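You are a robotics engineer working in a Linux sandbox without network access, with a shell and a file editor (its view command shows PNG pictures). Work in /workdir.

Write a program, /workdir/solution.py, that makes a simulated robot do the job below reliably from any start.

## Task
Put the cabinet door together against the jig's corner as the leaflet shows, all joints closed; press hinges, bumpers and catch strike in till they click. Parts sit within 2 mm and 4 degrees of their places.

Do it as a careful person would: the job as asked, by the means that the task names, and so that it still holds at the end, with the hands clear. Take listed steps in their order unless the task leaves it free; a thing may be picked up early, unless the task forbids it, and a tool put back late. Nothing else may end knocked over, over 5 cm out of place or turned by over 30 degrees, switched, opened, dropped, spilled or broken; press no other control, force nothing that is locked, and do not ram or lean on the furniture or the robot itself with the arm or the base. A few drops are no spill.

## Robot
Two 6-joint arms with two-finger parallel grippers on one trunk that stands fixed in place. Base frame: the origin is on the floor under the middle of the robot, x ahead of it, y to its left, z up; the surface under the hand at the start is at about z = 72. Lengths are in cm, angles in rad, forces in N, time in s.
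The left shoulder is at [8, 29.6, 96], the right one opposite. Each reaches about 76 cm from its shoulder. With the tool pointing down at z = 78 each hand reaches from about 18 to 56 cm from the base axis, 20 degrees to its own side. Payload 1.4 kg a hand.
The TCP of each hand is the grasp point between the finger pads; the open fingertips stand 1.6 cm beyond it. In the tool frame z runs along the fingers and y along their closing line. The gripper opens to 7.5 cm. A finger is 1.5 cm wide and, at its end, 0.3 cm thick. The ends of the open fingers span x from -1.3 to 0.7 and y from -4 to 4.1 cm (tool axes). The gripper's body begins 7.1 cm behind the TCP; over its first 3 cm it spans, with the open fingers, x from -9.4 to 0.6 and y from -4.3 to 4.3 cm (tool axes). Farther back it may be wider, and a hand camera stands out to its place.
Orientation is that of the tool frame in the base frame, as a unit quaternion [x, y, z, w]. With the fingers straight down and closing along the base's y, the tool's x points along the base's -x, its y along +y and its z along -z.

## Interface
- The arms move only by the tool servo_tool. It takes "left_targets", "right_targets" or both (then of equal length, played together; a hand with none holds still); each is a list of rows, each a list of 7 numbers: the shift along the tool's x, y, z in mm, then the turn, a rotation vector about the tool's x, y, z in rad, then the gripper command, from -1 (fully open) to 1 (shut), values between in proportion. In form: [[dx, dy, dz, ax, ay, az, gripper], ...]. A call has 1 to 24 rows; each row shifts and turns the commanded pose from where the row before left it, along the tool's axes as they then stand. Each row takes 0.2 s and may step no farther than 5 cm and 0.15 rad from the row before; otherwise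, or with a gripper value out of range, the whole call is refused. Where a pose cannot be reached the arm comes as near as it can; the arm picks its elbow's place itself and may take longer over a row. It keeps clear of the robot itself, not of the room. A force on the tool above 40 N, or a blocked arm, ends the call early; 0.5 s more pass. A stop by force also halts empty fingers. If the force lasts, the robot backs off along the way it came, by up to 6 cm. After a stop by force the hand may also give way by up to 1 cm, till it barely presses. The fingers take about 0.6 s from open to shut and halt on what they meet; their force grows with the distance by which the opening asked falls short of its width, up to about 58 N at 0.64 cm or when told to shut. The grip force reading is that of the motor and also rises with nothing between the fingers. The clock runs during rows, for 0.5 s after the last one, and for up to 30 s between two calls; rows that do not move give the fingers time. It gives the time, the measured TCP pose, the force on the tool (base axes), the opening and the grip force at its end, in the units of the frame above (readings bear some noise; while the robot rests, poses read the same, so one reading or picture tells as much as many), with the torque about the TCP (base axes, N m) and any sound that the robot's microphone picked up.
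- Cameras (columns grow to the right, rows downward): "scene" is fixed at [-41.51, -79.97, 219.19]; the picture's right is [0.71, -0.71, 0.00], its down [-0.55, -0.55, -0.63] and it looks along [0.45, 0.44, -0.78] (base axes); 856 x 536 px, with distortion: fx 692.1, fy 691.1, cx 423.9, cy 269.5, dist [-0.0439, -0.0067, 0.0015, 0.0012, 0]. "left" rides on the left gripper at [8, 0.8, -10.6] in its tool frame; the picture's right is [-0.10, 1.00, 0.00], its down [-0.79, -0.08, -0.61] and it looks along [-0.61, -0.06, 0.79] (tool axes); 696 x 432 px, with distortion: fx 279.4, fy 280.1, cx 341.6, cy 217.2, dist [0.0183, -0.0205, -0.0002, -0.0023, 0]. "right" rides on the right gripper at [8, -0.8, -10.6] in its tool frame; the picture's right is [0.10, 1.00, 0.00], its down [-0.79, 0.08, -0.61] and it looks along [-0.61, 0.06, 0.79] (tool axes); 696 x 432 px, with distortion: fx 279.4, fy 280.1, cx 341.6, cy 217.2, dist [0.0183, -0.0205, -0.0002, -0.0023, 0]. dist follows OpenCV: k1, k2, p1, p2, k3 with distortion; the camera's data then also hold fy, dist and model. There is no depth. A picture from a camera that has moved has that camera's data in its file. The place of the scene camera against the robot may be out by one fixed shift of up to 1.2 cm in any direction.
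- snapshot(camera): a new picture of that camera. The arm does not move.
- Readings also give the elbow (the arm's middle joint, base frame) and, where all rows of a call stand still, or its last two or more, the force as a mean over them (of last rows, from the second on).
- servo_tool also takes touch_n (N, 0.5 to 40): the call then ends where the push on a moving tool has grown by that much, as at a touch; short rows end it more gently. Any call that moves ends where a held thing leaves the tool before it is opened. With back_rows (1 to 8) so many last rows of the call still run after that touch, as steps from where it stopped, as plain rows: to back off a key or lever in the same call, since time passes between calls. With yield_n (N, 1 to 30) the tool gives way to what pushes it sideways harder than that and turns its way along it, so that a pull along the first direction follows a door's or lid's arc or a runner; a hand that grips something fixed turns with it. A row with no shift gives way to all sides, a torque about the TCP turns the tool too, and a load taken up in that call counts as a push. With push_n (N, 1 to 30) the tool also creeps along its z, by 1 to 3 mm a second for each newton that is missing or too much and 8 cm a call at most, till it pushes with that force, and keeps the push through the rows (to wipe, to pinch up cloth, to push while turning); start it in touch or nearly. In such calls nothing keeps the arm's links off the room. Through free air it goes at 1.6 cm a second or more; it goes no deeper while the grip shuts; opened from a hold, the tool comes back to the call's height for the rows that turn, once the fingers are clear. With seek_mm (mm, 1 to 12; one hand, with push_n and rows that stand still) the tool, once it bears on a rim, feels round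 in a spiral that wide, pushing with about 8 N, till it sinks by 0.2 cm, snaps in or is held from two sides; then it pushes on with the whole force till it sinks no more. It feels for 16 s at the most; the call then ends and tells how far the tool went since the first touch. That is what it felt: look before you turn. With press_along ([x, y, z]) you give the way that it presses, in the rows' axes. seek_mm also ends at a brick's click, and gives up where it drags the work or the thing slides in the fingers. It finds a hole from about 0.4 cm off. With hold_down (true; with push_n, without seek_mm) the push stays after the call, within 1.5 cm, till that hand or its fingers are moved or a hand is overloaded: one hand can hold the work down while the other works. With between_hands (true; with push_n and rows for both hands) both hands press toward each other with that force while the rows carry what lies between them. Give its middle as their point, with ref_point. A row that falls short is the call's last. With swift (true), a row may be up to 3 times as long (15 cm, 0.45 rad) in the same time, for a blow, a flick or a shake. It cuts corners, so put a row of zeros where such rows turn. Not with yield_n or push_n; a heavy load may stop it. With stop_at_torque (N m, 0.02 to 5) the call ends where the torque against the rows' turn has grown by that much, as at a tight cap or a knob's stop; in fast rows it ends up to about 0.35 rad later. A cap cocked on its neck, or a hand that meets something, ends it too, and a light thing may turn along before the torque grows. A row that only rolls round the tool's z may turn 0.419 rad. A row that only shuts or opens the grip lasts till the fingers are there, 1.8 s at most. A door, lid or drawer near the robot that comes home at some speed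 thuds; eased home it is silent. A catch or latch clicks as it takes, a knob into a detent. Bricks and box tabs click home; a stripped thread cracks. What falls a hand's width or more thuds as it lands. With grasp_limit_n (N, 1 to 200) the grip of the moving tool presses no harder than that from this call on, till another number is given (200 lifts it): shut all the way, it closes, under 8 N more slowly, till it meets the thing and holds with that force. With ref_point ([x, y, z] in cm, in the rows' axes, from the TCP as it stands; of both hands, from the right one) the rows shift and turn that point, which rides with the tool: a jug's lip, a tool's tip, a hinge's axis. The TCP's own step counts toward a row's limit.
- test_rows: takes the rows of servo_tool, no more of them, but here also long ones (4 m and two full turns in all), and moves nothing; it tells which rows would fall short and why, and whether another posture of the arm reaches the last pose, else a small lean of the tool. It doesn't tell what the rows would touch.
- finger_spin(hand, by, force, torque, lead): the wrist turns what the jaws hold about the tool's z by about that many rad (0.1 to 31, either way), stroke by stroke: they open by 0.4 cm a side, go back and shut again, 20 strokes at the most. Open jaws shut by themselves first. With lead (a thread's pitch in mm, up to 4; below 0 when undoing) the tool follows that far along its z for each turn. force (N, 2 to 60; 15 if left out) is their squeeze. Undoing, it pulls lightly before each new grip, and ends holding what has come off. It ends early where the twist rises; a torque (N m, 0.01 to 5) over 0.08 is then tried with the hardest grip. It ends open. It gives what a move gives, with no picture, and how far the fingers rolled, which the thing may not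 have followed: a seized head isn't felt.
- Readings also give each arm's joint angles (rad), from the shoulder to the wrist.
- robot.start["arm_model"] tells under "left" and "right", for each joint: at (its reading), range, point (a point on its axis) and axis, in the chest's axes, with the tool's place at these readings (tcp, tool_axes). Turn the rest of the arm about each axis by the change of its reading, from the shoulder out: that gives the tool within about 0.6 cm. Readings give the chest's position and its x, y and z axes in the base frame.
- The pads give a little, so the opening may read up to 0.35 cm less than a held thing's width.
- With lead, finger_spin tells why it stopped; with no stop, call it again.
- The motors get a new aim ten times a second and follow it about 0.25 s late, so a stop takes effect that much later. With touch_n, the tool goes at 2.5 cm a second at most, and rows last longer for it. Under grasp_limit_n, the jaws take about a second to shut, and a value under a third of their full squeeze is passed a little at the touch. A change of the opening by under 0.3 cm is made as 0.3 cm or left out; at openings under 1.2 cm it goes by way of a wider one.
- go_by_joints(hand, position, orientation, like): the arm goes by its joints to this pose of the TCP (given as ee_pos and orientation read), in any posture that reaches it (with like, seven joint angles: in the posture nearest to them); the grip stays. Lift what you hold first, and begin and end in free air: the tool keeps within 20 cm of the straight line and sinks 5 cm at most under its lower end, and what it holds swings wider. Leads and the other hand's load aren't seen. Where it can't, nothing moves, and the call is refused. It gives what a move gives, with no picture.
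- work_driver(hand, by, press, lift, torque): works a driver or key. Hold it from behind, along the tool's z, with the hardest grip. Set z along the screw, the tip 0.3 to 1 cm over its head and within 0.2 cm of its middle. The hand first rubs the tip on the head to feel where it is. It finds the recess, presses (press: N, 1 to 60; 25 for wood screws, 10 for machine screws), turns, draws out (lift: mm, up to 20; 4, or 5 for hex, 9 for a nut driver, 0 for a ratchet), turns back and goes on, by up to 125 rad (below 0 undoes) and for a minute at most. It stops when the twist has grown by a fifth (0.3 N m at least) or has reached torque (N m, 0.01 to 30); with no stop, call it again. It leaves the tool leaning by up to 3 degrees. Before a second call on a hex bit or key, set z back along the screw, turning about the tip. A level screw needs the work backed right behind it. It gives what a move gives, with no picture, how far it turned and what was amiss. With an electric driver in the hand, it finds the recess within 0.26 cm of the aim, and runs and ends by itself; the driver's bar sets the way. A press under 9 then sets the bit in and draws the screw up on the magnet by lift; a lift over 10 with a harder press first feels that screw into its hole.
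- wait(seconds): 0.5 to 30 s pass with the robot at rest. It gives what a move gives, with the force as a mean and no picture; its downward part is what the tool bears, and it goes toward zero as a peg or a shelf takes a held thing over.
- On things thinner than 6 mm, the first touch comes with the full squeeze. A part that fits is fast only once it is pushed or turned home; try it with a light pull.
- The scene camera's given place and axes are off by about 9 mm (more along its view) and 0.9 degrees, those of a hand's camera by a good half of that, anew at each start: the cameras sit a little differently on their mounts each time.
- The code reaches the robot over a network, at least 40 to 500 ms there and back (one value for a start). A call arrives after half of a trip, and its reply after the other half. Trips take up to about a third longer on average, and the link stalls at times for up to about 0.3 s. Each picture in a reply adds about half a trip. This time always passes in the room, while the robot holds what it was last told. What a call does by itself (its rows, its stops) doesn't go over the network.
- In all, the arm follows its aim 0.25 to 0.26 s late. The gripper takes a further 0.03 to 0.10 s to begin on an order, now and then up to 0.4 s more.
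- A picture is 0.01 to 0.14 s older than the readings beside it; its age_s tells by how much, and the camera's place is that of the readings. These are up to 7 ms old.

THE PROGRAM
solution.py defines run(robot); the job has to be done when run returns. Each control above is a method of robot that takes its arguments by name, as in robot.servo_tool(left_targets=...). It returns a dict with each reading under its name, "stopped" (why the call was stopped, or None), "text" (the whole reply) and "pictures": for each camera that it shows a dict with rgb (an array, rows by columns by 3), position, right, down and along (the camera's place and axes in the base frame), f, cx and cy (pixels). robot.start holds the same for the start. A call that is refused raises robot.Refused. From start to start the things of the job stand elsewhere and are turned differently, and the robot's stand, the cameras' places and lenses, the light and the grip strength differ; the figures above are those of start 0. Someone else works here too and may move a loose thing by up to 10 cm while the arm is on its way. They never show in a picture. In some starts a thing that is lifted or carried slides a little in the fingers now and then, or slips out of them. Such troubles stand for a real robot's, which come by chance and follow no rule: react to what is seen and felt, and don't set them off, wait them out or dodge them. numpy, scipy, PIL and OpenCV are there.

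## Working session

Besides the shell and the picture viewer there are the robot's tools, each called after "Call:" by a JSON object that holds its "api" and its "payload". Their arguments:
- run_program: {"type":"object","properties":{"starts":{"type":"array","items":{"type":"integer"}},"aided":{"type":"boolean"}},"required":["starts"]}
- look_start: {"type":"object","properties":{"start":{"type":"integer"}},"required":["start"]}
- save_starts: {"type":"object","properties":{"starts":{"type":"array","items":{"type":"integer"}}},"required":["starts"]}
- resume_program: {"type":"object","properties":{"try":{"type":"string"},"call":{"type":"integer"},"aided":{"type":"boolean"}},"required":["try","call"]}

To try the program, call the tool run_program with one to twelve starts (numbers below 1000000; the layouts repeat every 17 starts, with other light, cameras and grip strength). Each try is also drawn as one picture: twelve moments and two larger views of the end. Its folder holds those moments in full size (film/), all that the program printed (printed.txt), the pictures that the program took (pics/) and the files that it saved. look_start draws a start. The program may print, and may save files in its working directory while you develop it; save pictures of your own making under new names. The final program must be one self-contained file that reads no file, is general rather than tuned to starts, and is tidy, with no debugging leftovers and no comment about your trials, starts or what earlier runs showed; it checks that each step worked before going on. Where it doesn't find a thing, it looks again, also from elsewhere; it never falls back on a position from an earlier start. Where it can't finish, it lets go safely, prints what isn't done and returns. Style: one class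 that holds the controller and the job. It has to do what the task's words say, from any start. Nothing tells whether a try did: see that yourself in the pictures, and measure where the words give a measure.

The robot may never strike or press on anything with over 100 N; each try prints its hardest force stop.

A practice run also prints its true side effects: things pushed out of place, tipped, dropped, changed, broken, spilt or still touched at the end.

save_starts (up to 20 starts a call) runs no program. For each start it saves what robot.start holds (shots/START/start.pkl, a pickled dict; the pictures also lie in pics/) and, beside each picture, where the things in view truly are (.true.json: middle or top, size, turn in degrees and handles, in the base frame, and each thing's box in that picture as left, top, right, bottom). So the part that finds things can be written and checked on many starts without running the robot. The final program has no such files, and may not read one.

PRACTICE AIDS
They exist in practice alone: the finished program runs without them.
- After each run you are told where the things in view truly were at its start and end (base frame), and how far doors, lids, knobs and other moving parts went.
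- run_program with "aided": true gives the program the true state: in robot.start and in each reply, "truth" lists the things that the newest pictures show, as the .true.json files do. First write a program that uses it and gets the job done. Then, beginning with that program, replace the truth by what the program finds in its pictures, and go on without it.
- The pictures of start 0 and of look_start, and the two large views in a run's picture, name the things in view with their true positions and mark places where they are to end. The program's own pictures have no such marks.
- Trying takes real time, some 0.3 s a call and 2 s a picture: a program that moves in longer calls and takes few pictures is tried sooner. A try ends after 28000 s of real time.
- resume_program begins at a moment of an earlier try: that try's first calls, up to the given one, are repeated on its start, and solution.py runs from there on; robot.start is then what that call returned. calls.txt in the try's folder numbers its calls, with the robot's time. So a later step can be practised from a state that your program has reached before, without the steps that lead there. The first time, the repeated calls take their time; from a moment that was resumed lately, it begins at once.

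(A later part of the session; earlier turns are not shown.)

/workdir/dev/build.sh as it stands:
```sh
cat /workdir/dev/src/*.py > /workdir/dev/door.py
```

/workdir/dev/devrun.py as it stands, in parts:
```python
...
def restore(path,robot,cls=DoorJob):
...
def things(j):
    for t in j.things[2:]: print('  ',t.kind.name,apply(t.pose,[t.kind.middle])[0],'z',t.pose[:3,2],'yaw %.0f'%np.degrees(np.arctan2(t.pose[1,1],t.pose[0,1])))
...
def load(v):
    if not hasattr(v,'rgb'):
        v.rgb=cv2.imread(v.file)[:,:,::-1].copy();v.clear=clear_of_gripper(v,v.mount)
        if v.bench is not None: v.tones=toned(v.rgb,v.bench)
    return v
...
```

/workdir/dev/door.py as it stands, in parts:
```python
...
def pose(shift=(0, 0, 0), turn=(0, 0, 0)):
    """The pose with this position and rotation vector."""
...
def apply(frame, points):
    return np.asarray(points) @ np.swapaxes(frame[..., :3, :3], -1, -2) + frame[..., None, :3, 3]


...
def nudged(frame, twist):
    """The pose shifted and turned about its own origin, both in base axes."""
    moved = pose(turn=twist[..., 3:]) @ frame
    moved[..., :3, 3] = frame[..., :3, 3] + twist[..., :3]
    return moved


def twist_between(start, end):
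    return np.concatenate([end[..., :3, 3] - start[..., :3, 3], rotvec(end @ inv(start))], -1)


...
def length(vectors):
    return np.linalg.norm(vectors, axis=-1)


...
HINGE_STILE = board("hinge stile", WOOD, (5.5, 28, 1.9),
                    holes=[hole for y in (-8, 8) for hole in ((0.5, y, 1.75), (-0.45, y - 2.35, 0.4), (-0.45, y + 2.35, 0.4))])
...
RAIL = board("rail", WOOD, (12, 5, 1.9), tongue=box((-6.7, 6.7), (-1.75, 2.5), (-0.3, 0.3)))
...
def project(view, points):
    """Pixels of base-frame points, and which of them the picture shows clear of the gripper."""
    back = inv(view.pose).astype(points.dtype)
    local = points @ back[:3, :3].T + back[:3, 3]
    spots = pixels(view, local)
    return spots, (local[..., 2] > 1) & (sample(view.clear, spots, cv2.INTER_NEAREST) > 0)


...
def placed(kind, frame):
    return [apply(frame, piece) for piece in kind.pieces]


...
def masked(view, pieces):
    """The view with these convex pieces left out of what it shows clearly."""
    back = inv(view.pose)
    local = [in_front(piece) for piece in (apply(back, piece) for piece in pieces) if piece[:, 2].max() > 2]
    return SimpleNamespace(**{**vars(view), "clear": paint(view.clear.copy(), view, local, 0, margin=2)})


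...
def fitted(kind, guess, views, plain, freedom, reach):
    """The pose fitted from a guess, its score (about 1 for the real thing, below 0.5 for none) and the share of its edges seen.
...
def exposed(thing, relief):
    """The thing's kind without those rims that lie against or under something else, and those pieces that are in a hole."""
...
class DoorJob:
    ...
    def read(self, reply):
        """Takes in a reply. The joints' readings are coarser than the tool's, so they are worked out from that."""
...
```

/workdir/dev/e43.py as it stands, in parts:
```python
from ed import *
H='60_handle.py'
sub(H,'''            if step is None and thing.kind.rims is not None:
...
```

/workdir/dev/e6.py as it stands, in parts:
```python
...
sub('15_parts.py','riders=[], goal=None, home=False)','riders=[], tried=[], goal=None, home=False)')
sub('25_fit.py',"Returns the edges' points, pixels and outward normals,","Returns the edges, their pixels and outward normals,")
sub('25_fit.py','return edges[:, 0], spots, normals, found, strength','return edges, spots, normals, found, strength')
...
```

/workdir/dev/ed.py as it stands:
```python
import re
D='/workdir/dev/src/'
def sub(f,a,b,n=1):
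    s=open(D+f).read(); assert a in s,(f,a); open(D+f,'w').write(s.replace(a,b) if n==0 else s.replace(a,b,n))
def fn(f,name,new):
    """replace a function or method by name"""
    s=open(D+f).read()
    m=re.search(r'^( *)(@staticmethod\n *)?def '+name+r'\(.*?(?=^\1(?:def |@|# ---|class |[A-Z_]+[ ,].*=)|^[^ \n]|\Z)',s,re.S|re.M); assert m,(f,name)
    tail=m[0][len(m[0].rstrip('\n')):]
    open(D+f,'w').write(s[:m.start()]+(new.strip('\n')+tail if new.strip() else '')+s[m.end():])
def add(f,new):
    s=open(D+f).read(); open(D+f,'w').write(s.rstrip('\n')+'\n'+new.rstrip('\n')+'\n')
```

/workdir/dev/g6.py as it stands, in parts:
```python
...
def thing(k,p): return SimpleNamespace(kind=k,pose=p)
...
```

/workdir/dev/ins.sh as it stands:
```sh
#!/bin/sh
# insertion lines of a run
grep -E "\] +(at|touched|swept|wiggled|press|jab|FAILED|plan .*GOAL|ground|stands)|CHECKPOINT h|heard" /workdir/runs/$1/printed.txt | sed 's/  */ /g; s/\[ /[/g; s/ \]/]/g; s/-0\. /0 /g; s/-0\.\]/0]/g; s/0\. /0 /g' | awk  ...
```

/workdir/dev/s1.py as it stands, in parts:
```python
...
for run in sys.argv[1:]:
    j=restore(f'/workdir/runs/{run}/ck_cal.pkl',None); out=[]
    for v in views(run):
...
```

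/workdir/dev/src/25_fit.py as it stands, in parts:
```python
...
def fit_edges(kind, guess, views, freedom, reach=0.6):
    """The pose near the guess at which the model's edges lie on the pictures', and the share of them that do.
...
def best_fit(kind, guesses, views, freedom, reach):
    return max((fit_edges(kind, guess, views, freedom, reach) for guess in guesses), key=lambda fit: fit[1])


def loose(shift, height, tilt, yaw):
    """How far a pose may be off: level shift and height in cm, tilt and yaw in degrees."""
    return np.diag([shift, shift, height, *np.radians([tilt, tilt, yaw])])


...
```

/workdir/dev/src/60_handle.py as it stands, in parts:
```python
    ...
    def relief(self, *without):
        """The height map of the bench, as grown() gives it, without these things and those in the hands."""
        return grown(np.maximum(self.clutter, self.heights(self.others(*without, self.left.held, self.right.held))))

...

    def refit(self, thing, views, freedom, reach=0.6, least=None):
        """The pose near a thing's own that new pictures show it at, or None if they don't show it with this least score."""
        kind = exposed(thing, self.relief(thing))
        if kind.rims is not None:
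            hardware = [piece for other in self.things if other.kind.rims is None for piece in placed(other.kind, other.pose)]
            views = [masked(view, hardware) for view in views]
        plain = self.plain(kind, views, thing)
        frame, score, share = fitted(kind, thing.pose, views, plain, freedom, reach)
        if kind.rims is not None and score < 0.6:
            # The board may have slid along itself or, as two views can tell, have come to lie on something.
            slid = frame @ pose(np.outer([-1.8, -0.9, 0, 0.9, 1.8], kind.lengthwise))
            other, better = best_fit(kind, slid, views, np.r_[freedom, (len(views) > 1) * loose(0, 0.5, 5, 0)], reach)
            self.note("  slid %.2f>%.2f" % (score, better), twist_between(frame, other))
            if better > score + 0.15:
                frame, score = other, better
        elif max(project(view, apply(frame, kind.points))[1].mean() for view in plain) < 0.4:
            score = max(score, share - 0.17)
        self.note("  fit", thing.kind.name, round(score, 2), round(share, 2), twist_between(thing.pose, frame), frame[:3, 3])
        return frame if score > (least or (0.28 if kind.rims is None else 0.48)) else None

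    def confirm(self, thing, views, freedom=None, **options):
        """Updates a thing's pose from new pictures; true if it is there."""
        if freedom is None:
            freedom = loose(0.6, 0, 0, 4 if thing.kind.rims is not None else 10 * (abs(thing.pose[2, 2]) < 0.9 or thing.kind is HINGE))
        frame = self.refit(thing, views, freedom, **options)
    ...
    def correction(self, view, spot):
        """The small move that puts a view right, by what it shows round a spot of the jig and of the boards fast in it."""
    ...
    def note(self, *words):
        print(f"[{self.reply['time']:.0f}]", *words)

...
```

View /workdir/v/a.png

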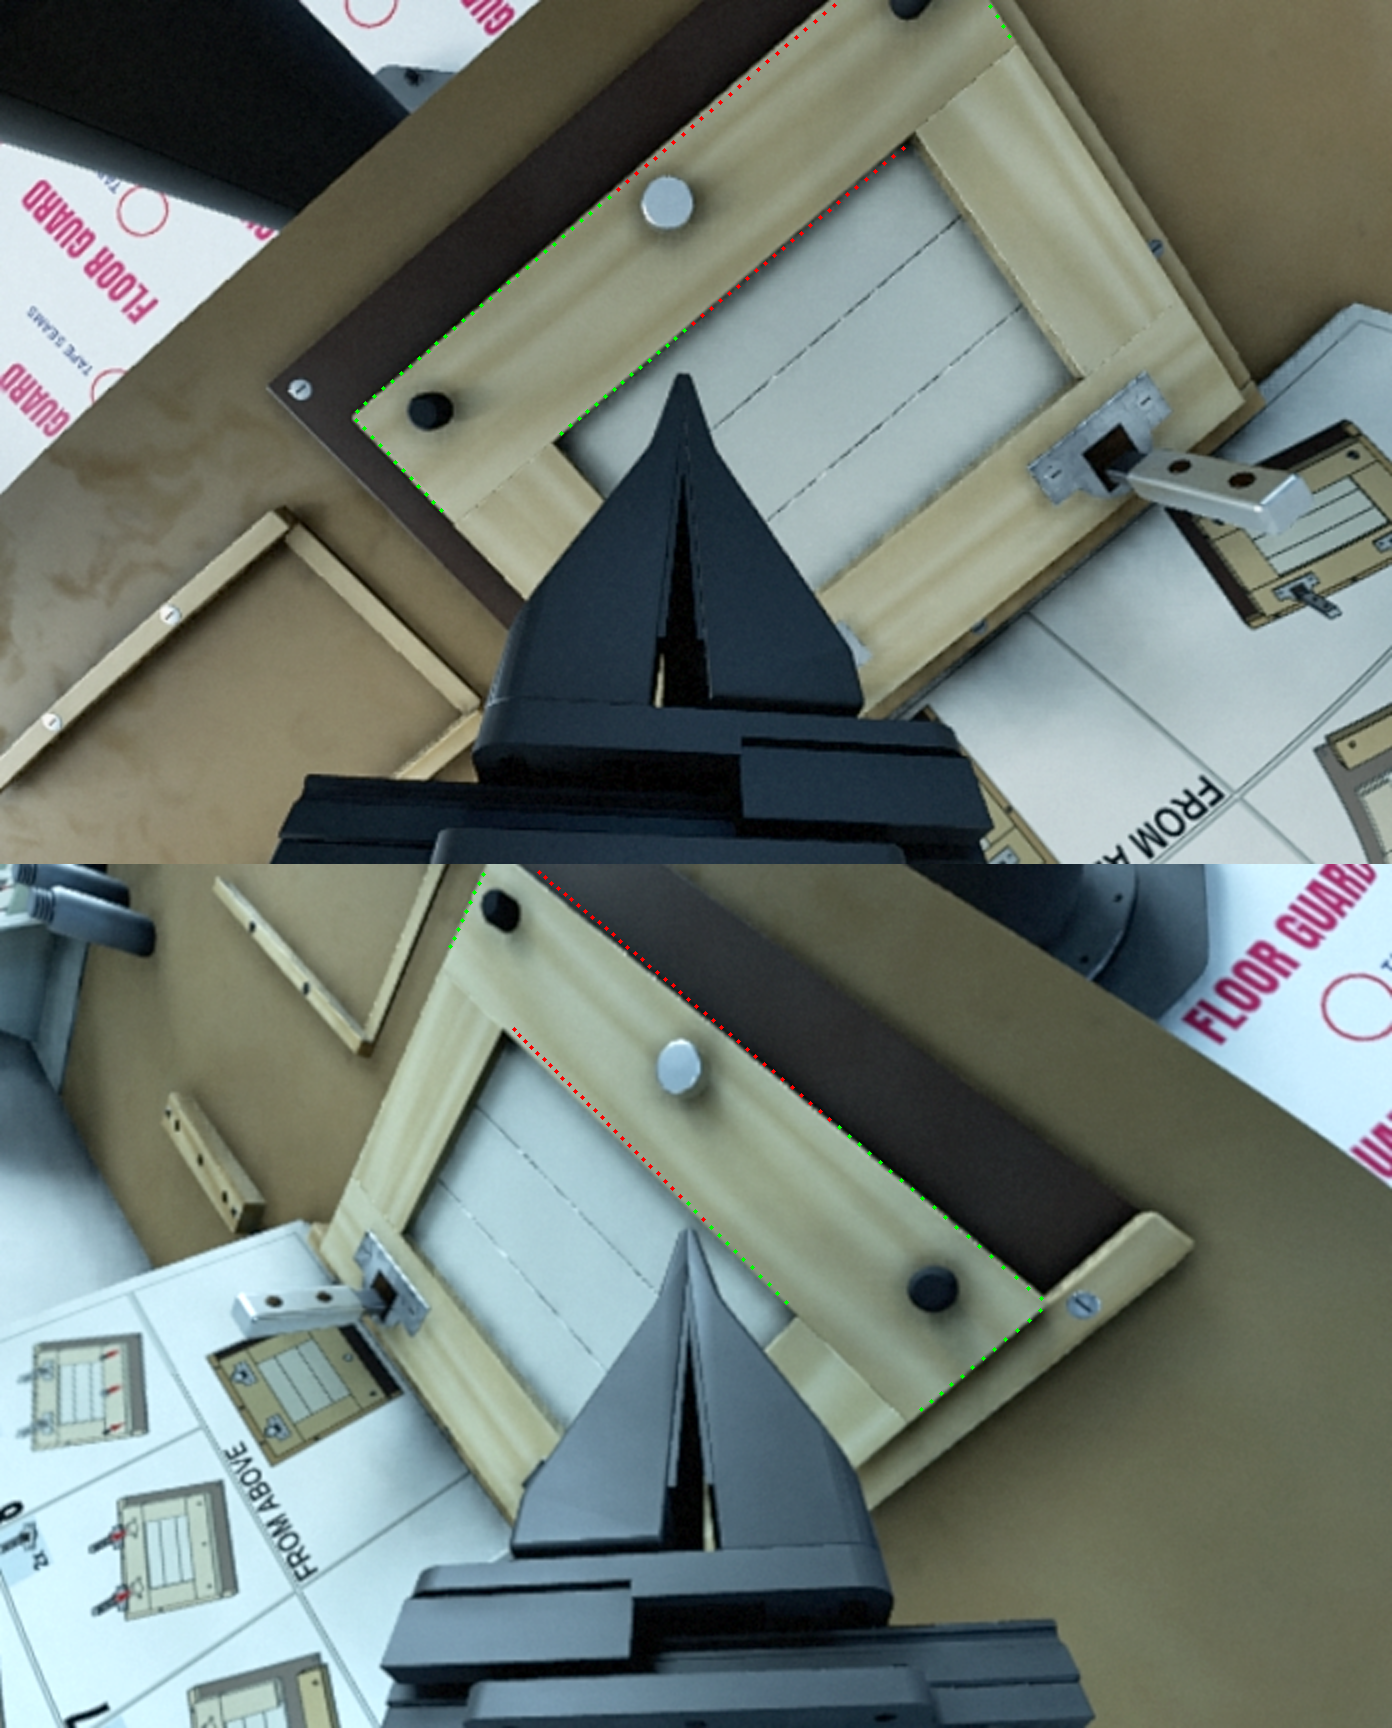

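```bash
cd /workdir/dev; cat > e46.py <<'E'
from ed import *
f='60_handle.py'
fn(f,'refit','''
    def refit(self, thing, views, freedom, reach=0.6, least=None):
        """The pose near a thing's own that new pictures show it at, or None if they don't show it with this least score."""
        kind = exposed(thing, self.relief(thing))
        if kind.rims is not None:
            hardware = [piece for other in self.things if other.kind.rims is None for piece in placed(other.kind, other.pose)]
            views = [masked(view, hardware) for view in views]
        plain = self.plain(kind, views, thing)
        frame, score, share = fitted(kind, thing.pose, views, plain, freedom, reach)
        if kind.rims is None and max(project(view, apply(frame, kind.points))[1].mean() for view in plain) < 0.4:
            score = max(score, share - 0.17)
        if kind.rims is not None and score < 0.6 and len(views) > 1:
            frame, score = max((frame, score), consensus(kind, frame, views, freedom), key=lambda fit: fit[1])
            self.note("  consensus %.2f>%.2f" % (share, score))
        if kind.rims is not None and score < 0.6 and not thing.home:
            # The board may have slid along itself or, as two views can tell, have come to lie on something.
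            slid = frame @ pose(np.outer([-1.8, -0.9, 0, 0.9, 1.8], kind.lengthwise))
            other, better = best_fit(kind, slid, views, np.r_[freedom, (len(views) > 1) * loose(0, 0.5, 5, 0)], reach)
            self.note("  slid %.2f>%.2f" % (score, better), twist_between(frame, other))
            if better > score + 0.15:
                frame, score = other, better
        self.note("  fit", thing.kind.name, round(score, 2), round(share, 2), twist_between(thing.pose, frame), frame[:3, 3])
        return frame if score > (least or (0.28 if kind.rims is None else 0.48)) else None
''')
sub('25_fit.py','''def loose(''','''def consensus(kind, guess, views, freedom):
    """The mean of the fits to each view alone, and their least share; that is 0 if they differ by more than the views' errors."""
    frames, shares = zip(*(fit_edges(kind, guess, [view], freedom) for view in views))
    twists = twist_between(guess, np.array(frames))
    return nudged(guess, twists.mean(0)), min(shares) * (length(np.ptp(twists, axis=0) * np.repeat([1, 8], 3)) < 0.45)


def loose(''')
E
python3 e46.py; sh build.sh; cat > t9.py <<'E'
from devrun import *
import io,contextlib
# every two-view gauge of a board in the recorded runs
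DoorJob.note=lambda s,*w:None
for run in sys.argv[1:]:
    txt=open(f'/workdir/runs/{run}/printed.txt').read().split('\n')
    V=views(run); j=restore(f'/workdir/runs/{run}/ck_cal.pkl',None)
    for i,l in enumerate(txt):
        if 'anchor 0' in l and 'anchor 0' in txt[i+1] and 'slid' in txt[i+2]:
            t=int(l[1:l.index(']')]); k=min(range(len(V)),key=lambda k:abs(V[k].time-t))
            vs=[load(V[k-1]),load(V[k])]; j.things=vs[0].things
            name=txt[i+3].split('fit ')[1].split(' 0')[0].split(' 1')[0]
            old=np.array(txt[i+3].split('[')[-1].strip(']').split(),float)
            th=min((x for x in j.things if x.kind.name==name),key=lambda x:length(x.pose[:3,3]-old))
            j.anchors=j.things[:1]+[x for x in j.things if x.home and (x.kind is HINGE_STILE or x.kind is RAIL and x.pose[1,3]>-10)]
            for v in vs: v.pose=j.correction(v,th.pose[:3,3])@v.pose
            kind=exposed(th,j.relief(th)); hw=[p for o in j.things if o.kind.rims is None for p in placed(o.kind,o.pose)]
            ms=[masked(v,hw) for v in vs]; fr=loose(.6,0,0,4)
            f,s=fit_edges(kind,th.pose,ms,fr,1.2)
            S=[fit_edges(kind,f,[m],fr) for m in ms]
            print(run,t,name,th.home,'joint %.2f'%s,'single',[round(float(x[1]),2) for x in S],twist_between(S[0][0],S[1][0])[[0,1,5]]*[1,1,8],'cons %.2f'%consensus(kind,f,ms,fr)[1],'|',' '.join(txt[i+2].split()[2:]))
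E
python3 t9.py $(ls ../runs | grep '^041')
```

```text
Traceback (most recent call last):
  File "/workdir/dev/t9.py", line 7, in <module>
    V=views(run); j=restore(f'/workdir/runs/{run}/ck_cal.pkl',None)
                    ~~~~~~~^^^^^^^^^^^^^^^^^^^^^^^^^^^^^^^^^^^^^^^^
  File "/workdir/dev/devrun.py", line 39, in restore
    n,d=undump(path); job=cls.__new__(cls); job.__dict__.update(d); job.robot=Rec(robot,n) if robot is not None else None
        ~~~~~~^^^^^^
  File "/workdir/dev/devrun.py", line 32, in undump
    def undump(f): return U(open(f,'rb')).load()
                            ~~~~^^^^^^^^
FileNotFoundError: [Errno 2] No such file or directory: '/workdir/runs/041_start70/ck_cal.pkl'
```

```bash
cd /workdir/dev; sed -i 's/ck_cal.pkl/ck_end.pkl/' t9.py; python3 t9.py $(ls ../runs | grep '^041' | grep -v 70) 2>&1 | cut -c1-220
```

```text
041_start76 2204 catch stile True joint 0.47 single [0.95, 0.96] [0.26 0.   0.02] cons 0.95 | 0.47>0.71 [-0.03 -0.04 0.48 0.02 0.13 0.01]
041_start76 2216 catch stile True joint 0.49 single [0.38, 0.76] [-0.07 -0.11  0.18] cons 0.38 | 0.49>0.93 [ 0.09 0.43 -0.45 -0.02 -0.16 0. ]
041_start76 2298 catch stile True joint 0.60 single [0.93, 0.89] [-0.17 -0.04 -0.03] cons 0.89 | 0.60>0.80 [ 0.05 -0.46 -0.31 -0. -0.03 -0. ]
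041_start77 2491 catch stile True joint 0.41 single [0.75, 0.96] [-0.27 -0.47 -0.01] cons 0.00 | 0.41>0.64 [-0.28 -0.03 0.27 0. 0.26 -0.01]
041_start77 2504 catch stile True joint 0.48 single [0.59, 0.24] [-0.02  0.02 -0.26] cons 0.24 | 0.48>0.96 [ 0.07 0.22 -0.34 -0. -0.28 0. ]
Traceback (most recent call last):
  File "/workdir/dev/t9.py", line 7, in <module>
    V=views(run); j=restore(f'/workdir/runs/{run}/ck_end.pkl',None)
                    ~~~~~~~^^^^^^^^^^^^^^^^^^^^^^^^^^^^^^^^^^^^^^^^
  File "/workdir/dev/devrun.py", line 39, in restore
    n,d=undump(path); job=cls.__new__(cls); job.__dict__.update(d); job.robot=Rec(robot,n) if robot is not None else None
        ~~~~~~^^^^^^
  File "/workdir/dev/devrun.py", line 32, in undump
    def undump(f): return U(open(f,'rb')).load()
                            ~~~~^^^^^^^^
FileNotFoundError: [Errno 2] No such file or directory: '/workdir/runs/041_start83/ck_end.pkl'
```

```bash
cd /workdir; sh dev/ins.sh 041_start81 | head -70; echo; echo ======; sh dev/ins.sh 041_start83 | head -60
```

```text
CHECKPOINT h2 call 797 t 1437.7
[1438] plan catch strike r 5.2 = 1.4+0.5+3.3+0.0 GOAL [-21.2 -14. 2.3] 1.0 z [0.06 0.12 -0.99] [0.07 -0.11 -0.99] cam 0.1 0.1 w 1.8 2.8 
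[1486] at [-1.05 -0.05 0.] way [0.26 0.97 0.] turn [0.23 -0.04 0.16]
[1492] touched 0 [-0.47 -0.15 0]
[1497] swept [0.11 0.12 -0.22]
[1498] wiggled [0.14 0.13 -0.23]
[1500] wiggled [0.14 0.04 -0.22]
[1503] wiggled [0.04 -0.07 -0.25]
[1505] wiggled [0.11 0.01 -0.2]
[1509] wiggled [0.14 -0.12 -0.24]
[1512] wiggled [0.1 -0.12 -0.3]
[1514] wiggled [0.19 -0.03 -0.16]
[1515] at [0.18 0.01 -0.22] way [0.26 0.97 0.] turn [-0.51 -2.87 0.31]
[1520] touched 0 [-0.3 0.11 -0.04]
[1524] swept [0.1 0.12 -0.28]
[1526] swept [0.1 0.13 -0.29]
[1530] swept [0.08 0.14 -0.26]
[1531] at [0.09 0.09 -0.27] way [0.26 0.97 0.] turn [-2.2 0.61 -0.03]
[1537] touched 0.12 [-0.44 0.11 -0.06]
[1541] swept [0.07 0.22 -0.04]
[1544] swept [0.99 0.1 -0.04]
[1545] at [1.03 0.19 -0.03] way [0.26 0.97 0.] turn [0.7 -0.57 0.03]
[1551] touched -0.12 [-0.41 0.02 -0.03]
[1555] swept [-0.08 0 -0.06]
[1558] swept [0.23 0.01 -0.11]
[1562] swept [0.21 -0.01 -0.09]
[1563] at [0.15 -0.04 -0.11] way [0.26 0.97 0.] turn [-1.87 0.9 0.02]
[1569] touched 0 [-0.44 -0.13 -0.05]
[1574] swept [0.13 -0.08 -0.07]
[1576] swept [1.1 0.05 -0.07]
[1577] at [1.08 -0.02 -0.04] way [0.26 0.97 0.] turn [0.77 -0.38 -0.16]
[1583] touched 0.24 [-0.28 0.14 -0.02]
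[1588] swept [-0.01 0.19 -0.03]
[1590] swept [1.05 0.13 -0.01]
[1591] at [1.1 0.21 -0.03] way [0.26 0.97 0.] turn [1. -0.23 0.06]
[1597] touched -0.24 [-0.29 -0.19 -0.03]
[1601] swept [0.09 -0.12 -0.07]
[1604] swept [0.84 -0.28 -0.07]
[1605] at [0.83 -0.29 -0.05] way [0.26 0.97 0.] turn [0.35 -0.21 -0.11]
[1611] touched 0.36 [-0.48 0.16 -0.01]
[1615] swept [0.05 0.37 -0.03]
[1618] swept [0.84 0.3 -0.05]
[1619] at [0.85 0.34 -0.04] way [0.26 0.97 0.] turn [0.45 -0.15 0.07]
[1624] touched -0.36 [-0.33 -0.34 0.03]
[1629] swept [0.02 -0.3 -0.04]
[1632] swept [1. -0.38 -0.04]
[1632] FAILED RuntimeError("the catch strike doesn't go into its hole")
[1660] FAILED RuntimeError("the right hand doesn't get where it is sent")
[1677] FAILED RuntimeError("the right hand doesn't get where it is sent")
[1694] FAILED RuntimeError("the right hand doesn't get where it is sent")
[1710] FAILED RuntimeError("the right hand doesn't get where it is sent")
[1727] FAILED RuntimeError("the right hand doesn't get where it is sent")

======
CHECKPOINT h2 call 770 t 1397.2
[1397] plan catch strike r 6.8 = 1.2+0.5+5.1+0.0 GOAL [-21.2 -14. 2.3] 1.0 z [-0.12 0.23 -0.97] [-0.13 0.22 -0.97] cam 0.3 0.3 w 1.8 1.1 
[1449] at [-0.87 0.05 0.] way [0.26 0.97 0.] turn [1.49 -0.26 0.51]
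[1455] touched 0 [-0.29 -0.33 0.16]
[1460] swept [0.12 -0.05 -0.66]
[1497] press 6 [0.01 -0.05 0.09] [-0.1, 0.4, 7.4]
[1499] press 12 [0.03 -0.08 0.06] [0.1, -0.9, 16.4]
 [1500.3] TEXT heard: snap
[1500] press 18 [-0.01 -0.08 -0.06] [0.1, -1.0, 19.7]
CHECKPOINT h3 call 828 t 1505.6
[1506] plan bumper l inf = inf+2.7+inf+0.0 GOAL [-21.2 -2.5 1.9] 1.0 z [-0.87 0.5 0.] [0 0 1.] cam 0.0 0.0 w 1.4 0.6 
[1506] plan bumper l inf = inf+2.7+inf+0.0 GOAL [-21.2 -2.5 1.9] 1.0 z [-0.63 0.78 0.] [0 0 1.] cam 0.0 0.0 w 1.4 0.6 
[1506] plan bumper l 23.5 = 12.8+2.3+8.5+0.0 GOAL [-21.2 -2.5 2.3] 1.0 z [0.61 -0.35 -0.71] [-0.19 -0.68 -0.71] cam -0.7 0.7 w 1.4 1.1 
[1542] ground -0.0447358781398387
[1579] at [-0.78 -0.13 0.] way [0.27 0.96 0.] turn [0.03 0.01 0.5]
[1584] touched 0 [-0.31 -0.05 0.01]
[1589] swept [0.17 0.04 -0.09]
[1591] swept [0.24 0.08 -0.1]
[1595] swept [0.25 0.11 -0.08]
[1596] at [0.11 0.03 -0.17] way [0.27 0.96 0.] turn [-1.3 1.38 -0.29]
[1601] touched 0 [-0.12 -0.27 -0.06]
[1606] swept [0.2 -0.2 -0.02]
[1608] swept [0.24 -0.16 -0.01]
[1612] swept [1.23 -0.18 -0.02]
[1613] at [1.35 -0.17 -0.03] way [0.27 0.96 0.] turn [-0.27 0.22 0.32]
[1619] touched 0.12 [-0.19 0 -0.09]
[1623] swept [0.2 0.02 -0.23]
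[1625] wiggled [0.12 -0.04 -0.23]
[1627] wiggled [0.09 -0.12 -0.21]
[1630] wiggled [0.03 -0.1 -0.23]
[1632] wiggled [0.08 -0.12 -0.22]
[1634] wiggled [0.05 -0.1 -0.23]
[1636] wiggled [0.04 -0.1 -0.2]
[1638] wiggled [0.13 -0.16 -0.17]
[1639] at [0.08 -0.06 -0.18] way [0.27 0.96 0.] turn [-1.06 -2.36 0.65]
[1644] touched -0.12 [-0.07 -0.17 -0.1]
[1648] swept [0.29 -0.13 -0.06]
[1650] at [0.25 -0.2 -0.03] way [0.27 0.96 0.] turn [-0.26 0.13 0.53]
[1655] touched 0 [-0.17 0.01 -0.07]
[1659] swept [0.1 0.09 -0.21]
[1661] wiggled [0.01 0.1 -0.21]
[1663] wiggled [0.03 0.06 -0.19]
[1666] wiggled [-0.07 0.03 -0.2]
[1668] wiggled [0.03 0.05 -0.21]
[1670] wiggled [-0.03 0.03 -0.21]
[1672] wiggled [-0.05 0.03 -0.18]
[1674] wiggled [0.05 0.01 -0.15]
[1675] at [0.09 0.02 -0.19] way [0.27 0.96 0.] turn [-1. -2.18 0.47]
[1680] touched 0.24 [-0.03 0.37 -0.09]
[1684] swept [0.42 0.43 -0.04]
[1686] at [0.41 0.44 -0.02] way [0.27 0.96 0.] turn [0.02 0.21 0.04]
[1691] touched -0.24 [-0.11 -0.25 -0.06]
[1695] swept [0.5 -0.21 -0.03]
[1696] at [0.46 -0.25 -0.02] way [0.27 0.96 0.] turn [-0.2 0.3 0.31]
[1701] touched 0.36 [-0.1 0.27 -0.08]
[1705] swept [0.34 0.42 -0.03]
[1706] at [0.36 0.4 -0.01] way [0.27 0.96 0.] turn [-0.02 0.47 0.29]
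[1712] touched -0.36 [-0.04 -0.41 -0.06]
[1716] swept [0.38 -0.38 0]
[1716] FAILED RuntimeError("the bumper doesn't go into its hole")
```

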